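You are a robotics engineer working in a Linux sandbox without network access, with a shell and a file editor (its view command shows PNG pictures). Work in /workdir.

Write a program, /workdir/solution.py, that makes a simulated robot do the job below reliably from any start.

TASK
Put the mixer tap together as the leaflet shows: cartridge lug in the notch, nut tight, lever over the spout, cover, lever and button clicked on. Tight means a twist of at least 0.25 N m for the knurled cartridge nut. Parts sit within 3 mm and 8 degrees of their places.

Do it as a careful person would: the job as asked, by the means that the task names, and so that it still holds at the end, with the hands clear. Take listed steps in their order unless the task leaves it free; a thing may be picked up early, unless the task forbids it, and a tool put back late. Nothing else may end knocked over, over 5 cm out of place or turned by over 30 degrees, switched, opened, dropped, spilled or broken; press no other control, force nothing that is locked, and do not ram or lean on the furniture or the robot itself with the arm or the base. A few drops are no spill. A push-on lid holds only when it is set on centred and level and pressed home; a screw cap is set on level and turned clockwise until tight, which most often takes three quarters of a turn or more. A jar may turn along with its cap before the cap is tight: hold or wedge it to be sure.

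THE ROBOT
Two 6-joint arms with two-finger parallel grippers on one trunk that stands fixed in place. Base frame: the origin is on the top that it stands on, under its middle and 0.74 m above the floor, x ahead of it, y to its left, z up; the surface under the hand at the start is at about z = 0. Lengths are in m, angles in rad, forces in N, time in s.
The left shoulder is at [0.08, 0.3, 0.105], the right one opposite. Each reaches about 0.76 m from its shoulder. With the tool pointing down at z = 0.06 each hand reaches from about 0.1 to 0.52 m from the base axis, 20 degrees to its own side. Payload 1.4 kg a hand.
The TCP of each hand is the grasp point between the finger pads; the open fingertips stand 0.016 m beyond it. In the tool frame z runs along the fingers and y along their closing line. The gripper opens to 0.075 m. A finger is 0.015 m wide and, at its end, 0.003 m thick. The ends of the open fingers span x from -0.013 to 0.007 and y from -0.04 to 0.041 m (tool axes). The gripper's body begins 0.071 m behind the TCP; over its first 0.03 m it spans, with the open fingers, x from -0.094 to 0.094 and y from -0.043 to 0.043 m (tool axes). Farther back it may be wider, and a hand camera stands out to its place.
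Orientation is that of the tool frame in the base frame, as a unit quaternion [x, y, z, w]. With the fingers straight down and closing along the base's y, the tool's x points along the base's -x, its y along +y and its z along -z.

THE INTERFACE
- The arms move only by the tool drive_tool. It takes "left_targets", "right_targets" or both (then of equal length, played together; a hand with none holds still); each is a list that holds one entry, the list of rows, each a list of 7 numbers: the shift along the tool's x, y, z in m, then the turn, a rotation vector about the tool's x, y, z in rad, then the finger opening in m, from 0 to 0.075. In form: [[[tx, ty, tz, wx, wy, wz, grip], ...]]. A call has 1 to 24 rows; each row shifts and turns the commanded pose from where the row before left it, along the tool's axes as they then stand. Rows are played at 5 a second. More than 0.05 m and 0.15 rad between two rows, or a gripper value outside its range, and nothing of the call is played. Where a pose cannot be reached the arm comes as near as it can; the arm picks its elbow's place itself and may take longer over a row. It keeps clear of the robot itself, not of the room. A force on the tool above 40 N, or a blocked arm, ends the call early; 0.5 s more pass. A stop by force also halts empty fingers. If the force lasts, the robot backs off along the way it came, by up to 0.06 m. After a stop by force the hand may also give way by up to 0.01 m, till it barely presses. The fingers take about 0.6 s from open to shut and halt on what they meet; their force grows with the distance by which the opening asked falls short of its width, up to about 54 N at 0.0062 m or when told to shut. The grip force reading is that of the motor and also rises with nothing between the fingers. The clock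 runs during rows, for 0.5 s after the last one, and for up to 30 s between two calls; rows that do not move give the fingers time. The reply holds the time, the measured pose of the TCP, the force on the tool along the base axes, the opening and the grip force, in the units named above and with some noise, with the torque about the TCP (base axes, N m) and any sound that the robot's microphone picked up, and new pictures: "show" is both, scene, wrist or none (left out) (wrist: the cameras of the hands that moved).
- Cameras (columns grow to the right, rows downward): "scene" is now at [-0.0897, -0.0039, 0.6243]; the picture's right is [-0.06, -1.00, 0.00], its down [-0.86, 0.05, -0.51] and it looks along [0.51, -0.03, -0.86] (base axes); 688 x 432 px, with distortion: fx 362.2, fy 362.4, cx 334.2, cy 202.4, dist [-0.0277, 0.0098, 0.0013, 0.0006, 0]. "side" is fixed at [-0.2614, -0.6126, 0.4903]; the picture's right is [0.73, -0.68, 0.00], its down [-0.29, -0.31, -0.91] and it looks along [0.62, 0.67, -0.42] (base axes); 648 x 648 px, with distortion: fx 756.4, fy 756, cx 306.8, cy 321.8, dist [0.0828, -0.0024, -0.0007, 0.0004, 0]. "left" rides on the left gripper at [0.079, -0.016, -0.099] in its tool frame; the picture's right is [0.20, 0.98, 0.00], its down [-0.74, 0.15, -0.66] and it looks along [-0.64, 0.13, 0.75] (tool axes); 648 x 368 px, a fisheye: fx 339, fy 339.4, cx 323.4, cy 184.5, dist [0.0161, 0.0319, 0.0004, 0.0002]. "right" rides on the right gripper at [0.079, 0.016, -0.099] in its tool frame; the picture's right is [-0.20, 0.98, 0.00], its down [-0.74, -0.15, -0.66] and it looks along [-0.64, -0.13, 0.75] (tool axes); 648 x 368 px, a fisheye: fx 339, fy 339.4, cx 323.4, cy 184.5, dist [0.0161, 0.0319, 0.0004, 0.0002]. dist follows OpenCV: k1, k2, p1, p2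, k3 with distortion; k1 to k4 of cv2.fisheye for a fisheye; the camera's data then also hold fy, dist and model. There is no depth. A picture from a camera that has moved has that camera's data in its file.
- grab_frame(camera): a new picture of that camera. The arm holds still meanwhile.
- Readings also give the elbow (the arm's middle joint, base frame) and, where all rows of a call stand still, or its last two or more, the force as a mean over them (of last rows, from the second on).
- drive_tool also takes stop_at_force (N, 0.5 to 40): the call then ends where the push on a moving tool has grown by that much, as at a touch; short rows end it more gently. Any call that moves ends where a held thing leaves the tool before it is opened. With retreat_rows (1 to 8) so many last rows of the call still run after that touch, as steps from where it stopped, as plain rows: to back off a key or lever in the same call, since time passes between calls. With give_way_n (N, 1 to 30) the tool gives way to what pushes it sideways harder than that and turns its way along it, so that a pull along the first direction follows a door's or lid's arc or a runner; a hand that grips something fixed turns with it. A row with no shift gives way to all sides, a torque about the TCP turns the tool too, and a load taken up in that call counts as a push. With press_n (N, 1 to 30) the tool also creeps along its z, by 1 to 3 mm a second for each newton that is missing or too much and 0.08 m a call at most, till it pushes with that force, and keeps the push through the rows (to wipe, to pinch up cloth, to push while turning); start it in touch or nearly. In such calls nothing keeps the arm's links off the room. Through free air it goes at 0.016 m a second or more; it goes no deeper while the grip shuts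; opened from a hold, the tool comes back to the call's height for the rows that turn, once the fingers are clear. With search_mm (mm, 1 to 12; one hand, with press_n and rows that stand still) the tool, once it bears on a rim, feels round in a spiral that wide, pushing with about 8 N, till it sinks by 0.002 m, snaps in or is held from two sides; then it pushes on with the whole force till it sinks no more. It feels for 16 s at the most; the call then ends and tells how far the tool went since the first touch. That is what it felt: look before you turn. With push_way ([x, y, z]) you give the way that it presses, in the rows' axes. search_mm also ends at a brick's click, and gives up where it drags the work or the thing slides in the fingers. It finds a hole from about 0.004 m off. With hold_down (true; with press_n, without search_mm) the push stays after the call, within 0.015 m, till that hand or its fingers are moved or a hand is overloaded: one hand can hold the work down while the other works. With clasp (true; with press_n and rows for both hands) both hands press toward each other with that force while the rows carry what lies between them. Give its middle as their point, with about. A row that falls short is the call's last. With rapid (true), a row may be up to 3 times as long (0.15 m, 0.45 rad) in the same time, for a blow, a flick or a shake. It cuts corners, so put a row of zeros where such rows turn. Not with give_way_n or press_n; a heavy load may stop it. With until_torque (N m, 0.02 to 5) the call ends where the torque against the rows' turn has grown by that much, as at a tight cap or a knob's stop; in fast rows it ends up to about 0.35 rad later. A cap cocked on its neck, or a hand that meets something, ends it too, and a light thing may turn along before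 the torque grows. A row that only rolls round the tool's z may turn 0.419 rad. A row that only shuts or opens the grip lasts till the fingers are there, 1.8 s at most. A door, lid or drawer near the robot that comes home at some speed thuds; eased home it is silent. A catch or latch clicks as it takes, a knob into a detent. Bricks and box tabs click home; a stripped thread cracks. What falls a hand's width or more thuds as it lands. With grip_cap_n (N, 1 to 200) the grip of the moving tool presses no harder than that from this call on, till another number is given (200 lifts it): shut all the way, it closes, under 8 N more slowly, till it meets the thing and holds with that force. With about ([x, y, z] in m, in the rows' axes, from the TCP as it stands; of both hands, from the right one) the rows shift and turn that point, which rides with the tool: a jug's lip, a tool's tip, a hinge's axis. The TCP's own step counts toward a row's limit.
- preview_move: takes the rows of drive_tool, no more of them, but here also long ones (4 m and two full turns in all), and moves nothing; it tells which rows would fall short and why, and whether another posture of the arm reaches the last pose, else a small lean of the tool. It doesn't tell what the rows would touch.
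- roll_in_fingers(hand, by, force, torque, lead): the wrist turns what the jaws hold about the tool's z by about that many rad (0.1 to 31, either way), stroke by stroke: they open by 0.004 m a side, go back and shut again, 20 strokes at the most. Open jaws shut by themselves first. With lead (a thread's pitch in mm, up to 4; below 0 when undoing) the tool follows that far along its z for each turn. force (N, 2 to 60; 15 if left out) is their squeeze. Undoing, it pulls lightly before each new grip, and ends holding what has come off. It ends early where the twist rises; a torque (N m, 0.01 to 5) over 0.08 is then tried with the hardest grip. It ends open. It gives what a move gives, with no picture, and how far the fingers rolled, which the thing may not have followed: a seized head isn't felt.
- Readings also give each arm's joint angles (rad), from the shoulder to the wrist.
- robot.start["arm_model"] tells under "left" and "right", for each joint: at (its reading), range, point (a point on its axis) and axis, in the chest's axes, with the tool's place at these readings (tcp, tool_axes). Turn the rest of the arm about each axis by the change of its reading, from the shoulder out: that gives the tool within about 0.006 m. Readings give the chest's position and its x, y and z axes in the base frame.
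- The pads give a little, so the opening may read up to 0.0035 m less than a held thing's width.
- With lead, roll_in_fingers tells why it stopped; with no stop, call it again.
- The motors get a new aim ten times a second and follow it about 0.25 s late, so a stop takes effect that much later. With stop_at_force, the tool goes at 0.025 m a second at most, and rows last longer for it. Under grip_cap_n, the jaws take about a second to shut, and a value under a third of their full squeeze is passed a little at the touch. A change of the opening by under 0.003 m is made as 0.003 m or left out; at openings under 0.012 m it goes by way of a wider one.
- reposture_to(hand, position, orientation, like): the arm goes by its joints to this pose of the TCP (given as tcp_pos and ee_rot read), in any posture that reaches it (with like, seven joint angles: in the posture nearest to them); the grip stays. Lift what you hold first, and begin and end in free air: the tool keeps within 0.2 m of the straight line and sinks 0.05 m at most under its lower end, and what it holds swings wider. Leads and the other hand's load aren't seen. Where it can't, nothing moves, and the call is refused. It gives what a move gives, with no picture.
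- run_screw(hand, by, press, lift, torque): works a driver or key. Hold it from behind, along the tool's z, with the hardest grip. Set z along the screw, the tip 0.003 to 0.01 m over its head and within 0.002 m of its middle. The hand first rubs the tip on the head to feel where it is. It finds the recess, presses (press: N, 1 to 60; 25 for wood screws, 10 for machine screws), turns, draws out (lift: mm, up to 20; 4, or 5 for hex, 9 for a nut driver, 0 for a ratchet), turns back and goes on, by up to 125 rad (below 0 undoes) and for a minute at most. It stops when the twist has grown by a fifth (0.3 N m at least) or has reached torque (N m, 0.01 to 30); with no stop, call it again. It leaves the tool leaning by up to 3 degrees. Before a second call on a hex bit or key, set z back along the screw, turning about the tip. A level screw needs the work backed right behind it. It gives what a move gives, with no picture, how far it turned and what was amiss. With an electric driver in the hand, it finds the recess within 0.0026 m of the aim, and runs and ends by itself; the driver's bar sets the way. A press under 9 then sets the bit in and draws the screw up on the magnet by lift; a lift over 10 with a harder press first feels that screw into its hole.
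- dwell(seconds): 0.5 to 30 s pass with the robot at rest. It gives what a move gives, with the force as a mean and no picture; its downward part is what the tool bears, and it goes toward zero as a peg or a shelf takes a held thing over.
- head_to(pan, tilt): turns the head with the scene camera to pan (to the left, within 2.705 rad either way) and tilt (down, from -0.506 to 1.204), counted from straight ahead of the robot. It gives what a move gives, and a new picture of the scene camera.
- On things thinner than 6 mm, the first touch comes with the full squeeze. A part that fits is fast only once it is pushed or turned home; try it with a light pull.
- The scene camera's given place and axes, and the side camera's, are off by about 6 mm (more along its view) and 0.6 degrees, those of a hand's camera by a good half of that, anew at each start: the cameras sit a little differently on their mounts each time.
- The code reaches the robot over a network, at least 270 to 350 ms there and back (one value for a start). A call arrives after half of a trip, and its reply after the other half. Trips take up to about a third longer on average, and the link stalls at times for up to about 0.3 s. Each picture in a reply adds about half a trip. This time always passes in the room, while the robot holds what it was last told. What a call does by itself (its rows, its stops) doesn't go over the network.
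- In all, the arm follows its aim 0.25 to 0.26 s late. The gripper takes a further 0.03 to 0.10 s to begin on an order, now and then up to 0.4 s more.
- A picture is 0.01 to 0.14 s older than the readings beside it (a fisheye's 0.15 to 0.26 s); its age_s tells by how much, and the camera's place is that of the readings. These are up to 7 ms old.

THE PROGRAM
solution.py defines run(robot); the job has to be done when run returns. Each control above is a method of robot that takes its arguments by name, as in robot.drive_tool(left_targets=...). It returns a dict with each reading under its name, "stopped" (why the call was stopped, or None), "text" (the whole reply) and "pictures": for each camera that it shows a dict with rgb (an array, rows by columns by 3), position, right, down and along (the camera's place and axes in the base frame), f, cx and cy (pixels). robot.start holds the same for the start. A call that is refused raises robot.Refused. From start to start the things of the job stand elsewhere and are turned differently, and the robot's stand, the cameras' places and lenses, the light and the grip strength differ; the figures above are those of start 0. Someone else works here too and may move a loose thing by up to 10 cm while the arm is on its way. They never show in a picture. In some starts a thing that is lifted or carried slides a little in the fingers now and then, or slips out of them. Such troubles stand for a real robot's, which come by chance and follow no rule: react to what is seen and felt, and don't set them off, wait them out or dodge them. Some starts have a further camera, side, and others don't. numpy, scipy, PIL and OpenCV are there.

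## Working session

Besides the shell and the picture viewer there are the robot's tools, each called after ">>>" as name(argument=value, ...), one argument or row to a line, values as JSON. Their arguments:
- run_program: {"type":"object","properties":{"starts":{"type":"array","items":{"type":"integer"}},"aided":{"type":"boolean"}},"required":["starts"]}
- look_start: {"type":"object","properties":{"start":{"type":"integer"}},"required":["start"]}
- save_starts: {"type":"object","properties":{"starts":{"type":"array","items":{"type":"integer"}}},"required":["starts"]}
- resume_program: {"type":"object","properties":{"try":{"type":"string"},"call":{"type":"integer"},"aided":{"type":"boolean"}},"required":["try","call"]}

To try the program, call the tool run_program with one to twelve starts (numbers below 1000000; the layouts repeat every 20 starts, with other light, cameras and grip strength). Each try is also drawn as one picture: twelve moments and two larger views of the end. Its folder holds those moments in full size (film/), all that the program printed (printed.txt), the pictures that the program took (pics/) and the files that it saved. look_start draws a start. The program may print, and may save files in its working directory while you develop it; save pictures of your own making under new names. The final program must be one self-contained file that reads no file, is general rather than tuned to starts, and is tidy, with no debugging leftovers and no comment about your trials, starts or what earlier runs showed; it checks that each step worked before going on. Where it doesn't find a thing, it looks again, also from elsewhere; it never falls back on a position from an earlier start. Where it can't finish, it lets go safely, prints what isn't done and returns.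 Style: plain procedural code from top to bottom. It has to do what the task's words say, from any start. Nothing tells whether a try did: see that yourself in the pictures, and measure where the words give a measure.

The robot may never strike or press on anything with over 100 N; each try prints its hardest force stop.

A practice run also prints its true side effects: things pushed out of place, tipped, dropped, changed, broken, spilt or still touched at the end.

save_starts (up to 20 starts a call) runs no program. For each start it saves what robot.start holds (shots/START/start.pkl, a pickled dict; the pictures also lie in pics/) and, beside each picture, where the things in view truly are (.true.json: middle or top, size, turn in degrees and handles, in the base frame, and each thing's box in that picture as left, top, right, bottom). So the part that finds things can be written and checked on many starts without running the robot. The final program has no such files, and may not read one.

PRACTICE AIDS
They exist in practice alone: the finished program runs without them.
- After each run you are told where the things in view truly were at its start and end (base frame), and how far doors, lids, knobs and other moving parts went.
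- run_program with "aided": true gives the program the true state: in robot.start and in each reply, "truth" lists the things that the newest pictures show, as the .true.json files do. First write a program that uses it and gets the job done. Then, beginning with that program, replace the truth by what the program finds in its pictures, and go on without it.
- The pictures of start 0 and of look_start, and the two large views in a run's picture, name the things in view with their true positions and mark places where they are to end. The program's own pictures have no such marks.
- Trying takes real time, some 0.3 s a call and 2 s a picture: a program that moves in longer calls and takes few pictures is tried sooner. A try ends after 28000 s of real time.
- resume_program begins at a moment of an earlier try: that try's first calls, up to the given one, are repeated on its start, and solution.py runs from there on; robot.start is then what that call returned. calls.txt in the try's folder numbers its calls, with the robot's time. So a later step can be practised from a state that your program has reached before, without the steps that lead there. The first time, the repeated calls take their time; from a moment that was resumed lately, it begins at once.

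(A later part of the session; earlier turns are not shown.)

```bash
cd /workdir; ls; wc -l src/*.py; cat build.sh; cat src/a_frames.py src/b_shapes.py
```

```text
build.sh
dev
pics
runs
shots
solution.py
src
src_v019
src_v023
src_v026
start0
  168 src/a_frames.py
  159 src/b_shapes.py
  170 src/c_filter.py
  397 src/d_vision.py
  130 src/dbg.py
  269 src/e_motion.py
  134 src/f_plan.py
  474 src/g_steps.py
   25 src/x1.py
   32 src/x2.py
   37 src/x3.py
 1995 total
#!/bin/bash
# build.sh exp.py -> solution.py with the dev layer
cd /workdir/src; cat [a-z]_*.py dbg.py "$@" > /workdir/solution.py
"""Puts the mixer tap together: seal, cartridge, nut, cover, lever, button and waste rod.

Edge models of the things are fitted to the pictures, and a Kalman filter keeps the poses of the things,
the cameras and the hands in agreement. Poses are 4 x 4 frames in metres; shapes are written in millimetres.
"""
from contextlib import suppress

import cv2
import numpy as np
from scipy.spatial import ConvexHull
from scipy.spatial.transform import Rotation

MM = 0.001
DEG = np.pi / 180
HANDS = ("left", "right")
RANDOM = np.random.default_rng(0)
NOW = {}  # the robot, its newest reply, and each hand's readings and aims
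PARENT, LOCAL = {}, {}  # what each frame hangs on (None: the table), and its pose there


class Trouble(Exception):
    """A step did not work out."""


# ---------------------------------------------------------------- frames

def shift(x=0.0, y=0.0, z=0.0):
    T = np.eye(4)
    T[:3, 3] = x, y, z
    return T


def turn(axis, angle):
    i, j = (axis + 1) % 3, (axis + 2) % 3
    T = np.eye(4)
    T[i, i] = T[j, j] = np.cos(angle)
    T[j, i] = np.sin(angle)
    T[i, j] = -T[j, i]
    return T


def nudge(d):
    """The frame of a shift d[:3] and a rotation vector d[3:]."""
    T = shift(*d[:3])
    T[:3, :3] = Rotation.from_rotvec(np.array(d[3:], float)).as_matrix()
    return T


def twist(T):
    return np.r_[T[:3, 3], Rotation.from_matrix(T[:3, :3]).as_rotvec()]


def inv(T):
    out = np.eye(4)
    out[:3, :3] = T[:3, :3].T
    out[:3, 3] = -T[:3, 3] @ T[:3, :3]
    return out


def put(T, points):
    return points @ T[:3, :3].T + T[:3, 3]


def adjoint(T):
    """Carries a small motion from the axes of T to the axes that T is given in."""
    A = np.zeros((6, 6))
    A[:3, :3] = A[3:, 3:] = T[:3, :3]
    A[:3, 3:] = np.cross(T[:3, 3], T[:3, :3].T).T
    return A


def heading(T):
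    return np.arctan2(T[1, 0], T[0, 0])


def tilt(T):
    return np.arccos(min(T[2, 2], 1.0))


def lying(T):
    return tilt(T) > 45 * DEG


def wrap(angle):
    return (angle + np.pi) % (2 * np.pi) - np.pi


def upright(x, y, z, yaw=0.0):
    return shift(x, y, z) @ turn(2, yaw)


def between(A, B, part):
    return A @ nudge(twist(inv(A) @ B) * part)


# ---------------------------------------------------------------- arms

SHOULDER = {"left": shift(0.06, 0.3, 0.105), "right": shift(0.06, -0.3, 0.105)}  # as the readings have them
JOINTS = (((0, 0, 0), 2, 0), ((0.02, 0, 0), 1, 0), ((0, 0, 0.264), 1, -90), ((0.245, 0, 0.06), 1, -90),
          ((0, 0, -0.0741), 0, 0), ((0, 0, 0), 2, 0))  # place on the link before, axis, angle at a reading of 0
DOWN = turn(1, np.pi)
TOOL = DOWN @ shift(0.0439, 0, 0.1663)
LOWEST = np.array([-2.5, -1.536, 0.47, -1.536, -1.536, -2.059])  # the elbow stays bent, where it follows briskly
HIGHEST = np.array([2.5, 2.059, 3.054, 1.536, 1.536, 2.059])


def links(hand, q):
    """The frames of the six links and of the tool."""
    T, out = LOCAL[hand + " shoulder"], []
    for (place, axis, zero), angle in zip(JOINTS, q):
        T = T @ shift(*place) @ turn(axis, angle + zero * DEG)
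        out.append(T)
    return out + [T @ TOOL]


def tool_at(hand, q):
    return links(hand, q)[6]


def jacobian(hand, q):
    """The motion of the tool for each joint, in the base's axes and about its origin."""
    frames = links(hand, q)
    axes = np.array([T[:3, joint[1]] for T, joint in zip(frames, JOINTS)])
    return np.vstack([np.cross([T[:3, 3] for T in frames[:6]], axes).T, axes.T])


def point_jacobian(hand, q):
    """The motion of the TCP for each joint."""
    return (adjoint(shift(*-tool_at(hand, q)[:3, 3])) @ jacobian(hand, q))[:3]


def read_pose(hand, q):
    """The tool pose that the robot reports at these joint readings."""
    return SHOULDER[hand] @ inv(LOCAL[hand + " shoulder"]) @ tool_at(hand, q)


def joints_for(hand, T):
    """The joint angles of a tool pose, elbow up; NaN where it is out of reach."""
    wrist = inv(LOCAL[hand + " shoulder"]) @ T @ inv(TOOL)
    x, y, z = wrist[:3, 3]
    swing = np.arctan2(y, x)
    R = turn(2, -swing) @ wrist
    pitch = np.arctan2(R[0, 2], R[2, 2])
    u, v = np.hypot(x, y) - 0.02 + 0.0741 * np.sin(pitch), z + 0.0741 * np.cos(pitch)
    span, upper, fore = np.hypot(u, v), 0.264, np.hypot(0.245, 0.06)
    if not 0.05 < span < upper + fore:
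        return np.full(6, np.nan)
    shoulder = np.arctan2(u, v) - np.arccos((upper ** 2 + span ** 2 - fore ** 2) / (2 * upper * span))
    elbow = np.arccos((span ** 2 - upper ** 2 - fore ** 2) / (2 * upper * fore)) + np.arctan2(0.06, 0.245)
    return np.array([swing, shoulder, elbow, pitch + np.pi - shoulder - elbow,
                     -np.arcsin(np.clip(R[1, 2], -1, 1)), np.arctan2(R[1, 0], R[1, 1])])


def joints_near(hand, T):
    """The joint angles of a tool pose. Where it is too high for the wrist, the tool leans out as little as will do."""
    x, y, _ = (T - LOCAL[hand + " shoulder"])[:3, 3]
    pivot = upright(*T[:3, 3], np.arctan2(y, x))
    for lean in np.arange(0, 31, 2) * DEG:
        q = joints_for(hand, pivot @ turn(1, -lean) @ inv(pivot) @ T)
        if q[3] < HIGHEST[3] - 0.03:
            break
    return q


def joint_room(q):
    return -1.0 if np.isnan(q[0]) else min((q - LOWEST).min(), (HIGHEST - q).min())


# ---------------------------------------------------------------- shapes
# An edge point is a row: place, tangent, outward normal, facing (1: counts only on the near side, -1: only on
# the far side) and tint (the colour in which the inside exceeds the outside).

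PLAIN, DARK, GREEN, GREY = (0, 0, 0), (-0.2, -0.2, -0.2), (-1, 1, 0), (-0.7, 0, 0.7)


def edge_rows(points, tangent, outward, facing, tint):
    rest = [np.broadcast_to(part, (len(points), np.shape(part)[-1])) for part in (tangent, outward, [facing], tint)]
    return np.hstack([points * MM] + rest)


def ring(radius, z, facing=0, tint=PLAIN, x=0.0, arc=(0, 360)):
    count = max(int((8 + 1.3 * radius) * (arc[1] - arc[0]) / 360), 3)
    a = (arc[0] + (arc[1] - arc[0]) * (np.arange(count) + 0.5) / count) * DEG
    outward = np.c_[np.cos(a), np.sin(a), 0 * a]
    return edge_rows(outward * radius + [x, 0, z], np.c_[-np.sin(a), np.cos(a), 0 * a], outward, facing, tint)


def bar(a, b, outward=(0, 0, 0), facing=0, tint=PLAIN, spacing=4.0):
    a, b = np.array(a, float), np.array(b, float)
    length = np.linalg.norm(b - a)
    count = max(int(length / spacing), 2)
    return edge_rows(a + np.outer((np.arange(count) + 0.5) / count, b - a), (b - a) / length, outward, facing, tint)


def oblong(x0, x1, y, z, cut, facing, tint=PLAIN, spacing=8.0):
    return np.vstack([bar((x0 + cut, s * y, z), (x1 - cut, s * y, z), (0, s, 0), facing, tint, spacing) for s in (-1, 1)]
                     + [bar((x, cut - y, z), (x, y - cut, z), (s, 0, 0), facing, tint, spacing)
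                        for s, x in ((-1, x0), (1, x1))])


def block(corners):
    return np.unique(ConvexHull(np.array(corners, float) * MM).equations.round(7), axis=0)


def box(x0, x1, y, z0, z1):
    return block([(x, s * y, z) for x in (x0, x1) for s in (-1, 1) for z in (z0, z1)])


def shape(edges=(), walls=(), tubes=(), blocks=()):
    """Walls (x, radius, z0, z1) give outlines; tubes (x, inner, outer, z0, z1) and blocks hide things and are solid."""
    return {"edges": np.vstack([np.zeros((0, 13)), *edges]), "walls": walls, "tubes": np.array(tubes) * MM,
            "blocks": blocks}


def finger_shape(opening):
    edges, blocks = [], []
    for s in (-1, 1):
        outer = [(x, s * (opening / MM / 2 + y), z) for x, y, z in ((6.6, 2.2, 14), (7, 6.8, -12.9), (7.3, 21.7, -49.7))]
        inner = [(x, s * (opening / MM / 2 + y), z) for x, y, z in ((-4.8, -0.5, 13), (-16.6, -0.5, 0), (-55.4, 2.1, -43))]
        edges += [bar(outer[0], outer[1], (0, s, 0), 0, DARK, 2.2), bar(outer[1], outer[2], (0, s, 0), 0, DARK, 2.4)]
        if opening > 0.045:
            edges += [bar(inner[1], inner[2], (0, -s, 0), 1, DARK), bar(inner[0], inner[1], (0, -s, 0), 1, DARK)]
        levels = [[(x, s * (opening / MM / 2 + y), z) for x in (far, 8) for y in (-1, thick)]
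                  for far, thick, z in ((-6, 3.5, 15.5), (-19, 6, 0), (-31, 8, -13), (-64, 24, -50), (-94, 26, -56), (-94, 26, -75))]
        blocks += [block(sum(levels[a:b], [])) for a, b in ((0, 3), (2, 4), (3, 6))]
    return shape(edges, blocks=blocks + [box(-94, 20, 50, -190, -68)])


TRAY = shape([oblong(-138.6, 138.6, 92.7, 11, 18, -1, GREEN), oblong(-138.6, 138.6, 93.6, 0, 18, 1, GREEN)],
             blocks=[box(-139, 139, 94, 0, 5)])
TRAY_FLOOR, SLAB_TOP = 5 * MM, 20.6 * MM
SHAPES = {
    "left tray": TRAY,
    "right tray": TRAY,
    "tap": shape(
        [oblong(-64.7, 74.3, 79.5, 20.6, 4, -1, GREY), oblong(-64.7, 74.3, 79.5, 0, 4, 1, GREY),
         oblong(-64.7, 74.3, 79.5, 20.6, 4, 1), ring(18.9, 112, arc=(-160, 160)), ring(21, 112, arc=(-160, 160)),
         ring(28.6, 100, -1), ring(28.6, 99.7, 1), ring(27, 28.5), ring(5.1, 72, x=-44), ring(6.5, 72, -1, x=-44),
         bar((110.6, -10, 83), (110.6, 10, 83))] + [bar((30, s * 14.2, 74.2), (107, s * 14.2, 83)) for s in (-1, 1)],
        [(0, 21, 102, 111), (0, 24.9, 28, 92), (-44, 6.5, 40, 72)],
        [(0, 18.9, 21, 90, 112), (0, 18.9, 28.6, 96, 100), (0, 18.9, 24.9, 0, 100), (-44, 5, 6.5, 20, 72)],
        [box(-64.7, 74.3, 79.5, 0, 20.6), box(-44, -20, 3, 45, 70),
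         block([(x, s * 14.2, z - d) for x, z in ((20, 74), (111, 83)) for s in (-1, 1) for d in (0, 22)])]),
    "seal": shape([ring(17, 11.5, -1), ring(6.8, 12), ring(17.4, 1, 1)], [(0, 17.4, 2, 10)], [(0, 6.8, 17, 0, 11.8)]),
    "cartridge": shape(
        [ring(17.5, 1.1, 1), ring(17.6, 11.8, 1), ring(17.6, 27), ring(12.1, 41.2), oblong(-3.6, 3.6, 3.6, 58, 1, -1),
         oblong(-4.3, 4.3, 4.3, 42, 1, 1), bar((-20.3, -2, 9.4), (-20.3, 2, 9.4)), bar((-17.6, -2, 23.7), (-17.6, 2, 23.7))]
        + [bar((a * 4.4, b * 4.4, 43), (a * 4.4, b * 4.4, 56), spacing=3) for a in (-1, 1) for b in (-1, 1)]
        + [bar((-20.3, b * 3.3, 10.5), (-20.3, b * 3.3, 22.5), spacing=3) for b in (-1, 1)],
        [(0, 17.6, 2, 26), (0, 12.1, 29, 41)], [(0, 0, 17.6, 0, 27), (0, 0, 12.1, 0, 41.2)],
        [box(-4.2, 4.2, 4.2, 40, 58), box(-20.3, 0, 3.3, 9.4, 23.7)]),
    "nut": shape([ring(25, 24, -1), ring(12.7, 24.4), ring(25.2, 0.5, 1)], [(0, 25.3, 2, 21)], [(0, 12.7, 25, 0, 24.2)]),
    "cover": shape([ring(28.6, 0.3, 1), ring(28.8, 29), ring(26.1, 33.6), ring(13.4, 37)], [(0, 28.7, 2, 26)],
                   [(0, 13.4, 28.7, 0, 29), (0, 13.4, 26.1, 0, 33.6), (0, 13.4, 15, 0, 37)]),
    "lever": shape(
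        [ring(20.9, 0.8, 1), ring(21, 22.2, arc=(35, 325)), ring(18, 25), ring(2.9, 31), bar((84.4, -7, 22.4), (84.4, 7, 22.4))]
        + [bar((22, s * 9, 22.3), (81, s * 9, 22.3)) for s in (-1, 1)]
        + [bar((22, s * 8.5, 16), (81, s * 8.5, 16), (0, s, 0), 1) for s in (-1, 1)],
        [(0, 20.9, 2, 19), (0, 3.8, 26, 30)], [(0, 0, 21, 0, 22.2), (0, 0, 18, 0, 25), (0, 0, 3.4, 0, 31)],
        [box(0, 84.4, 9, 16, 22.3)]),
    "button": shape([ring(9.45, 0.2, 1), ring(9.6, 10), ring(7.7, 11.2), ring(4.25, 11.3)], [(0, 9.5, 1, 8)],
                    [(0, 0, 9.4, 0, 10), (0, 0, 7.6, 0, 11.2)]),
    "rod": shape([ring(4.9, 95.8), ring(6.9, 93.7, 1), ring(6.7, 79.5, 1), ring(2.2, 0.2, 1)],
                 [(0, 2.1, 1, 78), (0, 6.6, 81, 93)], [(0, 0, 6.7, 79.5, 93.7), (0, 0, 2.2, 0, 95.8)]),
    "rod stand": shape([ring(7.2, 34.4), ring(7.2, 0, 1)], [(0, 7.2, 2, 33)], [(0, 0, 7.2, 0, 34.4)]),
}
PARTS = ("seal", "cartridge", "nut", "cover", "lever", "button", "rod")
KEYED = ("cartridge", "lever")
TRAYS = ("left tray", "right tray")
THINGS = (*TRAYS, "tap", *PARTS)
CHROME = (0.09, -0.14)
#       radius and height of a ring on the part, its colour (logarithms of red and blue over green), the leeway
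PAINT = {"seal": (11.5, 12, (-0.35, 0.37), 0.36), "cartridge": (8, 34, (0.03, -0.1), 0.28),
         "nut": (19, 24, (0.31, -0.85), 0.4), "cover": (20, 35, CHROME, 0.23), "lever": (11, 24.7, CHROME, 0.23),
         "button": (6, 11, (0.55, 0.05), 0.4), "rod": (3, 88, CHROME, 0.28)}


def on_its_side(name):
    """The pose of a round part that lies along x with its middle over the origin, any lug out of sight below."""
    tubes = SHAPES[name]["tubes"]
    return shift(tubes[:, 4].max() / 2, 0, tubes[:, 2].max()) @ turn(1, -np.pi / 2)


def outline(model, eye):
    """The edge points that can show from a viewpoint in the shape's axes."""
    rows = [model["edges"]]
    for x, radius, z0, z1 in model["walls"]:
        dx, dy = eye[0] / MM - x, eye[1] / MM
        for s in (-1, 1):
            a = np.arctan2(dy, dx) + s * np.arccos(radius / max(np.hypot(dx, dy), radius))
            out = np.array([np.cos(a), np.sin(a), 0])
            rows.append(bar(out * radius + [x, 0, z0], out * radius + [x, 0, z1], out, spacing=3.0))
    rows = np.vstack(rows)
    return rows[rows[:, 9] * np.sum(rows[:, 6:9] * (eye - rows[:, :3]), 1) >= 0]


def hidden(model, points, eye, skin=0.6 * MM):
    """Which points the shape hides from the eye, all in the shape's axes."""
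    way = eye - points + 1e-12
    out = np.zeros(len(points), bool)
    for x, inner, outer, z0, z1 in model["tubes"]:
        low, high = np.sort((np.array([[z0 + skin], [z1 - skin]]) - points[:, 2]) / way[:, 2], 0)
        flat, speed = points[:, :2] - [x, 0], np.sum(way[:, :2] ** 2, 1)
        nearest = -np.sum(flat * way[:, :2], 1) / speed
        miss = np.sum(flat ** 2, 1) - speed * nearest ** 2
        half = np.sqrt(np.maximum((outer - skin) ** 2 - miss, 0) / speed)
        enter, leave = np.maximum(np.maximum(low, nearest - half), 0), np.minimum(np.minimum(high, nearest + half), 1)
        bore = np.sqrt(np.maximum((inner + skin) ** 2 - miss, 0) / speed) if inner else -1
        out |= (leave > enter) & ((enter < nearest - bore) | (leave > nearest + bore))
    for planes in model["blocks"]:
        speed = way @ planes[:, :3].T
        cross = -(points @ planes[:, :3].T + planes[:, 3] + skin) / speed
        out |= np.where(speed > 0, cross, 1).min(1).clip(max=1) > np.where(speed < 0, cross, 0).max(1).clip(min=0)
    return out


def distance(model, points):
    """About how far the points, in the shape's axes, lie outside it."""
    out = np.full(len(points), 1.0)
    for x, _, outer, z0, z1 in model["tubes"]:
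        side, end = np.hypot(points[:, 0] - x, points[:, 1]) - outer, np.maximum(z0 - points[:, 2], points[:, 2] - z1)
        out = np.minimum(out, np.hypot(side.clip(min=0), end.clip(min=0)) + np.maximum(side, end).clip(max=0))
    for planes in model["blocks"]:
        out = np.minimum(out, (points @ planes[:, :3].T + planes[:, 3]).max(1))
    return out
```

```bash
cd /workdir; cat src/c_filter.py src/d_vision.py
```

```text
# ---------------------------------------------------------------- what is believed about the poses
# Each frame has six slots in one covariance. A hand's slots are joint errors: a fixed zero error, and a play
# that changes as the arm moves. The joints also yield to the arm's weight, and the first one has backlash.

FRAMES = [hand + kind for hand in HANDS for kind in ("", " zero", " shoulder", " camera", " fingers")]
FRAMES += ["scene camera", *SHAPES]
SLOTS = {name: slice(6 * i, 6 * i + 6) for i, name in enumerate(FRAMES)}
COVARIANCE = np.zeros((6 * len(FRAMES), 6 * len(FRAMES)))
JOINT_ERROR = {hand + kind: np.zeros(6) for hand in HANDS for kind in ("", " zero")}
ZERO_ERROR = np.array([0.5, 0.5, 0.7, 3.5, 1.4, 2.2]) * DEG
PLAY = np.array([0.09, 0.12, 0.07, 0.12, 0.08, 0.08]) * DEG
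YIELD = np.array([0, 1.0, 0, 2.8, 3.2, 0]) * DEG  # for each metre that the TCP stands out from the joint
BACKLASH = 0.13 * DEG
NOWHERE = shift(z=10)  # the pose of a thing that has not been found
LOST_AT = {name: [] for name in THINGS}


def spread(across, up, lean, yaw):
    """A covariance from standard deviations in millimetres and degrees."""
    return np.diag(np.array([across * MM, across * MM, up * MM, lean * DEG, lean * DEG, yaw * DEG]) ** 2)


def joint_error(hand):
    return JOINT_ERROR[hand] + JOINT_ERROR[hand + " zero"]


def yielding(hand, q):
    return -YIELD * point_jacobian(hand, q)[2]


def true_joints(hand):
    return NOW[hand + " joints"] + NOW[hand + " yield"] + NOW[hand + " slack"] * np.eye(6)[0] + joint_error(hand)


def pose(name):
    if name is None:
        return np.eye(4)
    return tool_at(name, true_joints(name)) if name in HANDS else pose(PARENT[name]) @ LOCAL[name]


def relative(name, other):
    return inv(pose(other)) @ pose(name)


def leverage(name):
    """How the errors in all slots move a frame, in the base's axes."""
    G = np.zeros((6, len(COVARIANCE)))
    while name is not None and name not in HANDS:
        G[:, SLOTS[name]] = adjoint(pose(name))
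        name = PARENT[name]
    if name is not None:
        G[:, SLOTS[name]] = G[:, SLOTS[name + " zero"]] = jacobian(name, true_joints(name))
        G[:, SLOTS[name + " shoulder"]] = adjoint(LOCAL[name + " shoulder"])
    return G


def relative_leverage(name, other):
    return adjoint(inv(pose(name))) @ (leverage(name) - leverage(other))


def doubt(name, other):
    """The covariance of a frame's pose against another's, in its own axes."""
    G = relative_leverage(name, other)
    return G @ COVARIANCE @ G.T


def believe(name, parent, local, covariance):
    """Starts the belief about a frame afresh."""
    PARENT[name], LOCAL[name] = parent, local
    COVARIANCE[SLOTS[name]] = COVARIANCE[:, SLOTS[name]] = 0
    loosen(name, covariance)


def loosen(name, covariance):
    COVARIANCE[SLOTS[name], SLOTS[name]] += covariance


def missing(name):
    return pose(name)[2, 3] > 1


def lose(name):
    """Gives up the belief about a thing, but for the place near which to seek it."""
    LOST_AT[name].append(pose(name)[:3, 3])
    believe(name, None, NOWHERE, 0)


def remember():
    return dict(PARENT), dict(LOCAL), COVARIANCE.copy()


def recall(beliefs):
    PARENT.update(beliefs[0])
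    LOCAL.update(beliefs[1])
    COVARIANCE[:] = beliefs[2]


def rehang(name, parent):
    """Hangs a frame on another parent, just where it is."""
    change = np.eye(len(COVARIANCE))
    change[SLOTS[name]] = relative_leverage(name, parent)
    COVARIANCE[:] = change @ COVARIANCE @ change.T
    PARENT[name], LOCAL[name] = parent, relative(name, parent)


def learn(G, prior, found, information):
    """Takes in that a pose with this leverage and prior covariance was found this far from the belief."""
    gain = np.linalg.solve(prior, G @ COVARIANCE).T
    step = gain @ found
    COVARIANCE[:] -= gain @ (prior - np.linalg.inv(np.linalg.inv(prior) + information)) @ gain.T
    COVARIANCE[:] = (COVARIANCE + COVARIANCE.T) / 2
    for name in LOCAL:
        LOCAL[name] = LOCAL[name] @ nudge(step[SLOTS[name]])
    for name in JOINT_ERROR:
        JOINT_ERROR[name] += step[SLOTS[name]]


def take_reply(reply):
    """Notes the readings of a reply; the farther an arm has gone, the less is known of its play."""
    NOW["reply"] = reply
    for hand, side in zip(HANDS, (-1, 1)):
        a = reply[hand + "_joint angles"]
        q = np.array([side * a[0], a[1], a[3], a[4], side * (np.pi / 2 - a[5]), -side * a[6]])
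        q += np.linalg.lstsq(np.vstack([point_jacobian(hand, q), 0.3 * np.eye(6)]),
                             np.r_[reply[hand + "_tcp_pos"] - read_pose(hand, q)[:3, 3], np.zeros(6)], rcond=None)[0]
        moved = q - NOW.get(hand + " joints", q)
        NOW[hand + " slack"] = np.clip(NOW.get(hand + " slack", 0) - moved[0], -BACKLASH, BACKLASH)
        NOW[hand + " yield"] = yielding(hand, q + joint_error(hand))
        keep = np.exp(-np.abs(moved).max() / 0.6 - 0.2 * np.minimum(np.abs(moved) / (0.4 * DEG), 1))
        JOINT_ERROR[hand] *= keep
        COVARIANCE[SLOTS[hand]] *= keep[:, None]
        COVARIANCE[:, SLOTS[hand]] *= keep
        loosen(hand, np.diag((1 - keep ** 2) * PLAY ** 2))
        NOW[hand + " joints"], NOW[hand + " opening"] = q, reply[hand + "_gripper_width"]
        SHAPES[hand + " fingers"] = finger_shape(NOW[hand + " opening"])


def camera_frame(picture):
    u, _, v = np.linalg.svd(np.c_[picture["right"], picture["down"], picture["along"]])
    T = shift(*picture["position"])
    T[:3, :3] = u @ v
    return T


def place_scene_camera(picture):
    believe("scene camera", None, camera_frame(picture), spread(5, 8, 0.6, 0.6))


def begin(robot):
    """Sets up the beliefs about the robot. At the start the errors in the joints turn the tool but hardly shift it."""
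    NOW["robot"] = robot
    pictures = robot.start["pictures"]
    place_scene_camera(pictures["scene"])
    for name in (*THINGS, "rod stand"):
        believe(name, None, NOWHERE, 0)
    for hand in HANDS:
        believe(hand + " shoulder", None, SHOULDER[hand] @ shift(z=-0.0055) @ turn(1, -1.16 * DEG), spread(1.2, 1.2, 0.2, 0.2))
    take_reply(robot.start)
    for hand in HANDS:
        q, effect = NOW[hand + " joints"], np.zeros((len(COVARIANCE), 6))
        effect[SLOTS[hand + " zero"]] = np.diag(ZERO_ERROR)
        effect[SLOTS[hand + " shoulder"]][:3] = -point_jacobian(hand, q) * ZERO_ERROR
        COVARIANCE[:] += effect @ effect.T
        loosen(hand, np.diag(PLAY ** 2))
        believe(hand + " camera", hand, inv(read_pose(hand, q)) @ camera_frame(pictures[hand]), spread(2.5, 6, 0.3, 0.3))
        believe(hand + " fingers", hand, np.eye(4), spread(0, 0, 0, 0))
        NOW[hand + " aim"], NOW[hand + " grip"] = q, NOW[hand + " opening"]
        NOW[hand + " views"], NOW[hand + " barred"] = [q], []


# ---------------------------------------------------------------- fitting the shapes to pictures

FOUND = 0.55  # the share of its edges that a thing has to show


def project(picture, points):
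    """Pixels of points given in the camera's axes."""
    k = picture["dist"]
    x, y, z = np.moveaxis(points, -1, 0)
    r = np.hypot(x, y) + 1e-9
    if picture["model"] == "fisheye":
        t = np.minimum(np.arctan2(r, z), 1.6)
        t2 = t * t
        scale = t * (1 + t2 * (k[0] + t2 * (k[1] + t2 * (k[2] + t2 * k[3])))) / r
        u, v = x * scale, y * scale
    else:
        x, y = x / np.maximum(z, r / 2), y / np.maximum(z, r / 2)
        r2 = x * x + y * y
        scale = 1 + r2 * (k[0] + r2 * (k[1] + r2 * k[4]))
        u = x * scale + 2 * k[2] * x * y + k[3] * (r2 + 2 * x * x)
        v = y * scale + 2 * k[3] * x * y + k[2] * (r2 + 2 * y * y)
    return np.stack([u * picture["f"] + picture["cx"], v * picture["fy"] + picture["cy"]], -1)


def inside(picture, pixels, border=4):
    height, width = picture["rgb"].shape[:2]
    return np.all((pixels > border) & (pixels < [width - 1 - border, height - 1 - border]), -1)


def colours(picture, pixels, blur):
    if blur not in picture:
        picture[blur] = cv2.GaussianBlur(picture["rgb"].astype(np.float32), (0, 0), blur)
    return cv2.remap(picture[blur], pixels.astype(np.float32), None, cv2.INTER_LINEAR, borderMode=cv2.BORDER_REPLICATE)


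def unhidden(camera, name, points, eye=None):
    """Which of these points no other thing and no arm hides from the camera, where it is or from another place."""
    eye = pose(camera)[:3, 3] if eye is None else eye
    clear = np.ones(len(points), bool)
    for other in SHAPES:
        if other != name and other not in TRAYS and not missing(other):
            T = inv(pose(other))
            clear &= ~hidden(SHAPES[other], put(T, points), put(T, eye), -0.5 * MM)
    for hand in HANDS:
        if camera != hand + " camera":
            balls = arm_balls(hand, true_joints(hand), 0)[:ARM_BALLS]
            way, to = eye - points, balls[:, None, :3] - points
            along = (np.sum(to * way, 2) / np.sum(way * way, 1)).clip(0, 1)
            clear &= np.all(np.linalg.norm(to - along[..., None] * way, axis=2) > 1.6 * balls[:, 3:], 0)
    return clear


def visible_edges(picture, camera, name, seen):
    """The edge points of a shape that show if it has the pose `seen` in the camera's axes."""
    eye = inv(seen)[:3, 3]
    rows = outline(SHAPES[name], eye)
    rows = rows[inside(picture, project(picture, put(seen, rows[:, :3])))]
    if "fingers" not in name:
        rows = rows[~hidden(SHAPES[name], rows[:, :3], eye)]
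    return rows[unhidden(camera, name, put(pose(camera) @ seen, rows[:, :3]))]


def edge_pixels(picture, views, d):
    """For views (pose, edge points) moved by d: the pixels, their outward normals, how they move with d, and tints."""
    out = []
    for i, (seen, rows) in enumerate(views):
        seen = seen @ nudge(d[6 * i:6 * i + 6])
        pixels = project(picture, put(seen, rows[:, :3]))
        step = np.stack([project(picture, put(seen, rows[:, :3] + 1e-5 * e)) - pixels for e in np.eye(3)], 2) / 1e-5
        normals = np.einsum("nij,nj->ni", step, rows[:, 3:6])[:, ::-1] * [1, -1]
        normals /= np.linalg.norm(normals, axis=1, keepdims=True) + 1e-9
        normals *= np.where(np.einsum("ni,nij,nj->n", normals, step, rows[:, 6:9]) < 0, -1, 1)[:, None]
        slope = np.zeros((len(rows), 2, len(d)))
        slope[..., 6 * i:6 * i + 6] = np.concatenate([step, np.cross(rows[:, None, :3], step)], 2)
        out.append((pixels, normals, slope, rows[:, 10:]))
    return [np.concatenate(parts) for parts in zip(*out)]


def tint_agrees(inner, outer, tint):
    change = np.sum(np.log((inner + 12) / (outer + 12)) * tint, -1)
    return np.where(tint.any(-1), (change / 0.12).clip(0, 1), 1)


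def edge_strength(picture, pixels, normals, tint, width):
    """How well the picture shows an edge at these pixels, give or take the width."""
    inner, outer = (colours(picture, pixels + s * width * normals, width / 2) for s in (-1, 1))
    contrast = np.sum((inner - outer) ** 2, -1) / ((inner + outer).mean(-1) / 2 + 40) ** 2
    return contrast / (contrast + 0.06) * tint_agrees(inner, outer, tint)


def probe(picture, pixels, normals, tint, reach):
    """The edges that the picture shows along each normal: their offsets and their strengths."""
    steps = np.arange(-reach - 3, reach + 3.1, 0.5)
    lines = pixels[:, None] + steps[:, None] * normals[:, None]
    profile = sum(colours(picture, lines + t * (normals[:, ::-1] * [1, -1])[:, None], 0.7) for t in (-1.2, 0, 1.2)) / 3
    slope = np.linalg.norm(profile[:, 2:] - profile[:, :-2], axis=2)
    a, b, c = slope[:, 4:-6], slope[:, 5:-5], slope[:, 6:-4]
    contrast = (b / (profile[:, 6:-6].mean(2) + 40)) ** 2
    strength = np.where((b > a) & (b >= c), contrast / (contrast + 0.01), 0)
    offsets = steps[6:-6] + 0.25 * np.clip((c - a) / (2 * b - a - c + 1e-6), -1, 1)
    return offsets, strength * tint_agrees(profile[:, 1:-11], profile[:, 11:-1], tint[:, None])


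def refine(picture, views, prior, d, widths):
    """Moves views onto the nearest edges. Gives a score, the move, the edges' information and which were found."""
    stiffness = np.linalg.inv(prior)
    pixels, normals, slope, tint = edge_pixels(picture, views, d)
    offsets, strength = probe(picture, pixels, normals, tint, int(2 * widths[0] + 2))
    J, step = np.einsum("ni,nij->nj", normals, slope), np.zeros(len(d))
    for width in np.repeat(widths, 3):
        near = strength * np.exp(-0.5 * ((offsets - (J @ step)[:, None]) / width) ** 2)
        total = near.sum(1) + 1e-12
        weight = total / (total + 0.15) / (2 * width ** 2)
        information = J.T @ (J * weight[:, None])
        step = np.linalg.solve(information + stiffness, J.T @ (weight * np.sum(near * offsets, 1) / total) - stiffness @ d)
    d = d + step
    return np.log1p(total / 0.15).sum() - 0.7 * d @ stiffness @ d, d, information, total / (total + 0.15)


def likely_moves(picture, views, prior, count=6):
    """Draws moves of the views from their prior and keeps those that best meet the picture's edges."""
    found = edge_pixels(picture, views, np.zeros(len(prior)))
    pixels, normals, slope, tint = (part[::len(part) // 160 + 1] for part in found)
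    root = np.linalg.cholesky(prior)
    _, sizes, ways = np.linalg.svd((slope @ root).reshape(-1, len(prior)) / np.sqrt(len(pixels)), full_matrices=False)
    root, sizes = root @ ways[sizes > 0.2].T, sizes[sizes > 0.2]
    slope = (slope @ root).reshape(2 * len(pixels), -1).T
    draws, reach = np.zeros((1, len(sizes))), 1.6 * sizes.max(initial=0)
    while reach > 1.2:
        width = float(np.clip(np.round(reach / 3), 2, 5))
        scatter = np.minimum(reach / sizes, 1.6) * RANDOM.uniform(0.5, 1.2, (1000, 1))
        draws = np.vstack([draws, draws[np.arange(1000) % len(draws)] + RANDOM.normal(0, scatter)])
        moved = pixels + (draws @ slope).reshape(len(draws), -1, 2)
        score = edge_strength(picture, moved, normals, tint, width).sum(1) - 1.5 * np.linalg.norm(draws, axis=1)
        kept = []
        for i in np.argsort(-score)[:150]:
            if len(kept) < 20 and np.all(np.linalg.norm((draws[kept] - draws[i]) * sizes, axis=1) > width):
                kept.append(i)
        draws, reach = draws[kept], min(reach / 2, 5.0)
    return [np.zeros(len(prior))] + list(draws[:count] @ root.T)


def match(picture, camera, names):
    """Fits things to a picture together. Gives how well each of their edge points was found, and what that teaches."""
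    views = {name: (relative(name, camera), visible_edges(picture, camera, name, relative(name, camera)))
             for name in names if not missing(name)}
    names = [name for name in views if len(views[name][1]) >= 12]
    if not names:
        return {}, None
    views = [views[name] for name in names]
    G = np.vstack([relative_leverage(name, camera) for name in names])
    prior = G @ COVARIANCE @ G.T + np.kron(np.eye(len(names)), spread(0.2, 0.2, 0.15, 0.15))
    tries = [refine(picture, views, prior, d, (2.0, 1.3)) for d in likely_moves(picture, views, prior)]
    d = max(tries, key=lambda result: result[0])[1]
    for widths in ((1.3, 1.0), (0.8,)):
        views = [(seen, visible_edges(picture, camera, name, seen @ nudge(move)))
                 for name, (seen, _), move in zip(names, views, d.reshape(-1, 6))]
        if not any(len(rows) for _, rows in views):
            return {}, None
        _, d, information, found = refine(picture, views, prior, d, widths)
    found = np.split(found, np.cumsum([len(rows) for _, rows in views]))
    return {name: credit(name, rows, each) for name, (_, rows), each in zip(names, views, found)}, (G, prior, d, information)


def share(found):
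    return np.sum(found) / (len(found) + 1)


def credit(name, rows, found):
    """The lever's hub fits at any turn, so its edges count for little more than those of its blade."""
    blade = found[np.hypot(rows[:, 0], rows[:, 1]) > 0.0215]
    return found * min(1, (share(blade) + 0.1) / (share(found) + 1e-9)) if name == "lever" and len(blade) >= 10 else found


def fit(picture, camera, names):
    """Learns from those of the things that show where they are believed to be. Gives the edge points found of each."""
    found, lesson = match(picture, camera, names)
    worst = min(found, key=lambda name: share(found[name]), default=None)
    if worst and share(found[worst]) < FOUND:
        return {**found, **fit(picture, camera, [name for name in found if name != worst])}
    if lesson:
        learn(*lesson)
    return found


# ---------------------------------------------------------------- searching

def floor_at(places):
    """The height of the table, tray or slab under each of these places."""
    height = np.zeros(len(places))
    for name, top in zip((*TRAYS, "tap"), (TRAY_FLOOR, TRAY_FLOOR, SLAB_TOP)):
        planes, local = SHAPES[name]["blocks"][0], put(inv(pose(name)), places[:, :3] * [1, 1, 0] + [0, 0, 0.002])
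        height[(local @ planes[:, :3].T + planes[:, 3]).max(1) < 0] = top
    return height


def showing(name, eye):
    rows = outline(SHAPES[name], eye)
    return rows[~hidden(SHAPES[name], rows[:, :3], eye)]


def placed(points, places):
    """The points, turned and shifted to each of the places (x, y, z, yaw)."""
    return points @ Rotation.from_euler("z", places[:, 3:]).as_matrix().transpose(0, 2, 1) + places[:, None, :3]


def place_scores(picture, camera, name, rest, places, count, width):
    """How well so many edge points meet the picture, for a thing that rests at each of the places."""
    toward, into = pose(camera)[:3, 3] - places[:, :3], inv(pose(camera))
    away, scores = np.linalg.norm(toward, axis=1), np.zeros(len(places))
    sides = np.round(np.c_[wrap(np.arctan2(toward[:, 1], toward[:, 0]) - places[:, 3]), np.arcsin(toward[:, 2] / away)] / 0.35)
    for side in np.unique(sides, axis=0):
        alike = np.flatnonzero(np.all(sides == side, 1))
        eye = inv(rest) @ turn(2, side[0] * 0.35) @ turn(1, -side[1] * 0.35) @ shift(np.median(away[alike]))
        rows = showing(name, eye[:3, 3])
        rows = rows[np.linspace(0, len(rows) - 1, min(count, len(rows))).astype(int)]
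        for batch in np.array_split(alike, len(alike) // 4000 + 1):
            pixels, along, out = (project(picture, put(into, placed(put(rest, rows[:, :3] + step), places[batch])))
                                  for step in (0, MM * rows[:, 3:6], MM * rows[:, 6:9]))
            normals = (along - pixels)[..., ::-1] * [1, -1]
            normals *= np.where(np.sum(normals * (out - pixels), 2, keepdims=True) < 0, -1, 1)
            normals /= np.linalg.norm(normals, axis=2, keepdims=True) + 1e-9
            scores[batch] = np.mean(edge_strength(picture, pixels, normals, rows[:, 10:], width) * inside(picture, pixels), 1)
    return scores


def painted(picture, camera, name, rest, places):
    """Whether the picture shows a part's colour where the part would be, for each of the places."""
    if name not in PAINT or not len(places):
        return np.ones(len(places), bool)
    radius, height, colour, leeway = PAINT[name]
    points = placed(put(rest, ring(radius, height)[::2, :3]), places)
    seen = np.log(colours(picture, project(picture, put(inv(pose(camera)), points)), 0.7) + 12)
    return np.linalg.norm(np.median(seen[..., ::2] - seen[..., 1:2], 1) - colour, axis=1) < leeway


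def search_area(name):
    """The ranges of x and y in which a thing is sought: a tray on its side of the robot, the rest before the leaflet."""
    if name in TRAYS:
        return (0.12, 0.6), (0, 0.55) if name == "left tray" else (-0.55, 0)
    x, y = NOW["leaflet"]
    return (0.07, x), (y - 0.45, y + 0.45)


def candidates(picture, camera, name, rest):
    """The poses at which a thing, resting in this way, best meets the picture."""
    pitch, turns = (4 if name in PARTS else 12) * MM, name not in PARTS or name in KEYED or lying(rest)
    places = np.stack(np.meshgrid(*(np.arange(*ends, pitch) for ends in search_area(name)), 0, 0), -1).reshape(-1, 4)
    places = places[inside(picture, project(picture, put(inv(pose(camera)), places[:, :3])))]
    if name in PARTS and len(places):
        places[:, 2] = floor_at(places)
        places = places[np.linalg.norm(places[:, :3] - pose(camera)[:3, 3], axis=1) < 0.42]
        for other in ("tap", *PARTS):
            places = places[distance(SHAPES[other], put(inv(pose(other)), places[:, :3] + [0, 0, 0.008])) > 0.004]
        places = places[unhidden(camera, name, places[:, :3] + [0, 0, 0.012])]
    toward = pose(camera)[:2, 3] - places[:, :2]
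    places[:, 3] = np.arctan2(toward[:, 1], toward[:, 0])
    places = [places + [0, 0, 0, 0.35 * i] for i in range(18 if turns else 1)]
    places = np.vstack([some[painted(picture, camera, name, rest, some)] for some in places])
    if not len(places):
        return []
    size = picture["f"] * pitch / np.median(np.linalg.norm(places[:, :3] - pose(camera)[:3, 3], axis=1))
    for step, count, keep in ((1, 24, 150), (0.5, 60, 30), (0.25, 150, 5)):
        if step < 1:
            scatter = step * np.array([pitch, pitch, 0, 0.35 * turns])
            places = np.repeat(places, 30, 0) + RANDOM.normal(0, scatter, (30 * len(places), 4))
        scores = place_scores(picture, camera, name, rest, places, count, float(np.clip(np.round(0.7 * size * step), 2, 7)))
        kept = []
        for i in np.argsort(-scores)[:3000]:
            apart = np.c_[(places[kept, :2] - places[i, :2]) / pitch, wrap(places[kept, 3] - places[i, 3]) / 0.35]
            if len(kept) < keep and np.all(np.linalg.norm(apart, axis=1) > 0.6 / step):
                kept.append(i)
        places = places[kept]
    return [upright(*place) @ rest for place in places]


def oddities(picture, camera, grid):
    """How much each point of a 1 mm grid on the table stands out from its surroundings; 0 at rims and where hidden."""
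    pixels, coarse = project(picture, put(inv(pose(camera)), grid)), grid[::3, ::3]
    floor, clear = (values.reshape(coarse.shape[:2]).astype(np.float32)
                    for values in (floor_at(np.vstack(coarse)), unhidden(camera, "rod", np.vstack(coarse))))
    clear = cv2.erode(clear, np.ones((3, 3))) * (cv2.morphologyEx(floor, cv2.MORPH_GRADIENT, np.ones((5, 5))) == 0)
    plan = colours(picture, pixels, 0.7)
    odd = np.linalg.norm(plan - cv2.medianBlur(plan.astype(np.uint8), 35), axis=2).clip(max=60)
    return odd * cv2.resize(clear, odd.shape[::-1]) * inside(picture, pixels)


def lying_rods(picture, camera):
    """The poses of a lying rod at which its knob and both halves of its shaft stand out best."""
    grid = np.stack(np.meshgrid(*(np.arange(*ends, MM) for ends in search_area("rod")), 0.006), -1)[:, :, 0]
    odd, (y, x), options = oddities(picture, camera, grid), np.mgrid[-55:56, -55:56], []
    for yaw in np.arange(0, 360, 4) * DEG:
        along, across, score = x * np.cos(yaw) + y * np.sin(yaw), np.abs(y * np.cos(yaw) - x * np.sin(yaw)), 1
        for middle, half, radius in ((-40, 8, 6.7), (-12, 20, 2.2), (28, 20, 2.2)):
            body, margin = (np.abs(along - middle) < half) & [across < radius, np.abs(across - radius - 5) < 3]
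            score = score * cv2.filter2D(odd, -1, body / body.sum() - margin / margin.sum()).clip(min=0)
        options.append((score.max(), *np.vstack(grid)[score.argmax()], yaw))
    places = np.array(sorted(options)[-12:])[:, 1:]
    places[:, 2] = floor_at(places)
    return [upright(*place) @ on_its_side("rod") for place in places]


def suppose(name, T, across):
    """Believes a thing to be at a pose: lying, perched on the tap, standing (the rod in its stand) or tilted on a rim.

    Gives the shapes that are there.
    """
    if lying(T):
        A = adjoint(inv(T) @ shift(*T[:3, 3]))
        believe(name, None, T, A @ spread(across, 3, 4, 6) @ A.T)
    elif T[2, 3] > 1.5 * SLAB_TOP:
        believe(name, "tap", inv(pose("tap")) @ T, spread(2, 3, 7, 10))
    elif name in PARTS and name != "rod" and np.ptp(floor_at(put(T, ring(WIDTH[name] / MM / 2 + 10, 0)[:, :3]))):
        believe(name, None, T @ shift(z=0.003), spread(max(across, 7), 4, 10, 6))
    else:
        names = [name, "rod stand"] if name == "rod" else [name]
        for each in names:
            believe(each, None, T, spread(across, 0.3, 0.2, 6))
        return names
    return [name]


def search(picture, camera, name):
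    """Seeks a missing thing all over a picture.

    A part has to show more clearly in an unlikely place, and where it was believed to be in vain before.
    """
    def near_loss(T):
        return any(np.linalg.norm(T[:2, 3] - place[:2]) < 0.12 for place in LOST_AT[name])

    beliefs, best, poses = remember(), (0, None), candidates(picture, camera, name, np.eye(4))
    if name in PARTS and name != "lever" and LOST_AT[name]:
        poses += lying_rods(picture, camera) if name == "rod" else candidates(picture, camera, name, on_its_side(name))
    if name in PARTS and near_loss(pose("tap")):
        poses += [pose("tap") @ seat(name, height) for height in np.arange(SEAT[name], RIM[name] + 0.002, 0.005)]
    for T in poses:
        likely = name not in PARTS or near_loss(T) or floor_at(T[None, :3, 3])[0] == TRAY_FLOOR
        in_vain = sum(np.linalg.norm(T[:3, 3] - place) < 0.02 for place in LOST_AT[name][1:])
        names = suppose(name, T, 3)
        found = np.hstack([[], *match(picture, camera, names)[0].values()])
        whole = sum(len(showing(each, relative(camera, each)[:3, 3])) for each in names)
        worth = np.sum(found - 0.45) / whole - (0.16 if likely else 0.25) - 0.02 * in_vain - 0.03 * lying(T)
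        best = (worth, T) if worth > best[0] else best
        recall(beliefs)
    T = best[1]
    if T is not None and share(fit(picture, camera, suppose(name, T, 5 if lying(T) else 40)).get(name, [])) < FOUND:
        recall(beliefs)


def track(picture, camera, name):
    """Fits a held part, which may have slid between the pads."""
    loosen(name, spread(0.2, 0.2, 0.3, 0.3))
    beliefs, firm = remember(), match(picture, camera, [name])[0].get(name, [])
    A = adjoint(inv(LOCAL[name]))
    loosen(name, A @ np.diag(np.array([3 * MM, 0.5 * MM, 4 * MM, 1 * DEG, 8 * DEG, 2 * DEG]) ** 2) @ A.T)
    if share(match(picture, camera, [name])[0].get(name, [])) < share(firm) + 0.08:
        recall(beliefs)
    return fit(picture, camera, [name])


def photograph(camera):
    return NOW["robot"].grab_frame(camera=camera)["pictures"][camera]


def look(camera, needed=None, picture=None):
    """Learns from all that a picture shows, notes what is gone from its place and seeks what is missing.

    The thing that is needed has to show. Parts are too small for the scene camera to find.
    """
    picture, camera = picture or photograph(camera), camera + " camera"
    found = fit(picture, camera, [name for name in THINGS if PARENT[name] not in HANDS])
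    for name in PARTS:
        if PARENT[name] in HANDS and camera != "scene camera":
            found.update(track(picture, camera, name))
    gone = []
    for name in THINGS:
        if PARENT[name] is None and not missing(name):
            edges = np.hstack([[], *(found[each] for each in found if name in (each, PARENT[each]))])
            in_view = len(edges) > 0.5 * len(showing(name, relative(camera, name)[:3, 3]))
            if share(edges) < (0.5 if name == needed else 0.35 * in_view):
                gone.append(name)
    for name in gone:
        lose(name)
    for name in filter(missing, TRAYS):
        search(picture, camera, name)
    if not any(map(missing, TRAYS)):
        NOW["leaflet"] = (pose(TRAYS[0]) + pose(TRAYS[1]))[:2, 3] / 2 + [0.147, 0]
    if "leaflet" in NOW and missing("tap"):
        search(picture, camera, "tap")
    if camera != "scene camera" and not missing("tap"):
        for name in filter(missing, PARTS):
            search(picture, camera, name)
    if needed in gone:
        raise Trouble(f"the {needed} is not where it was")
    return found
```

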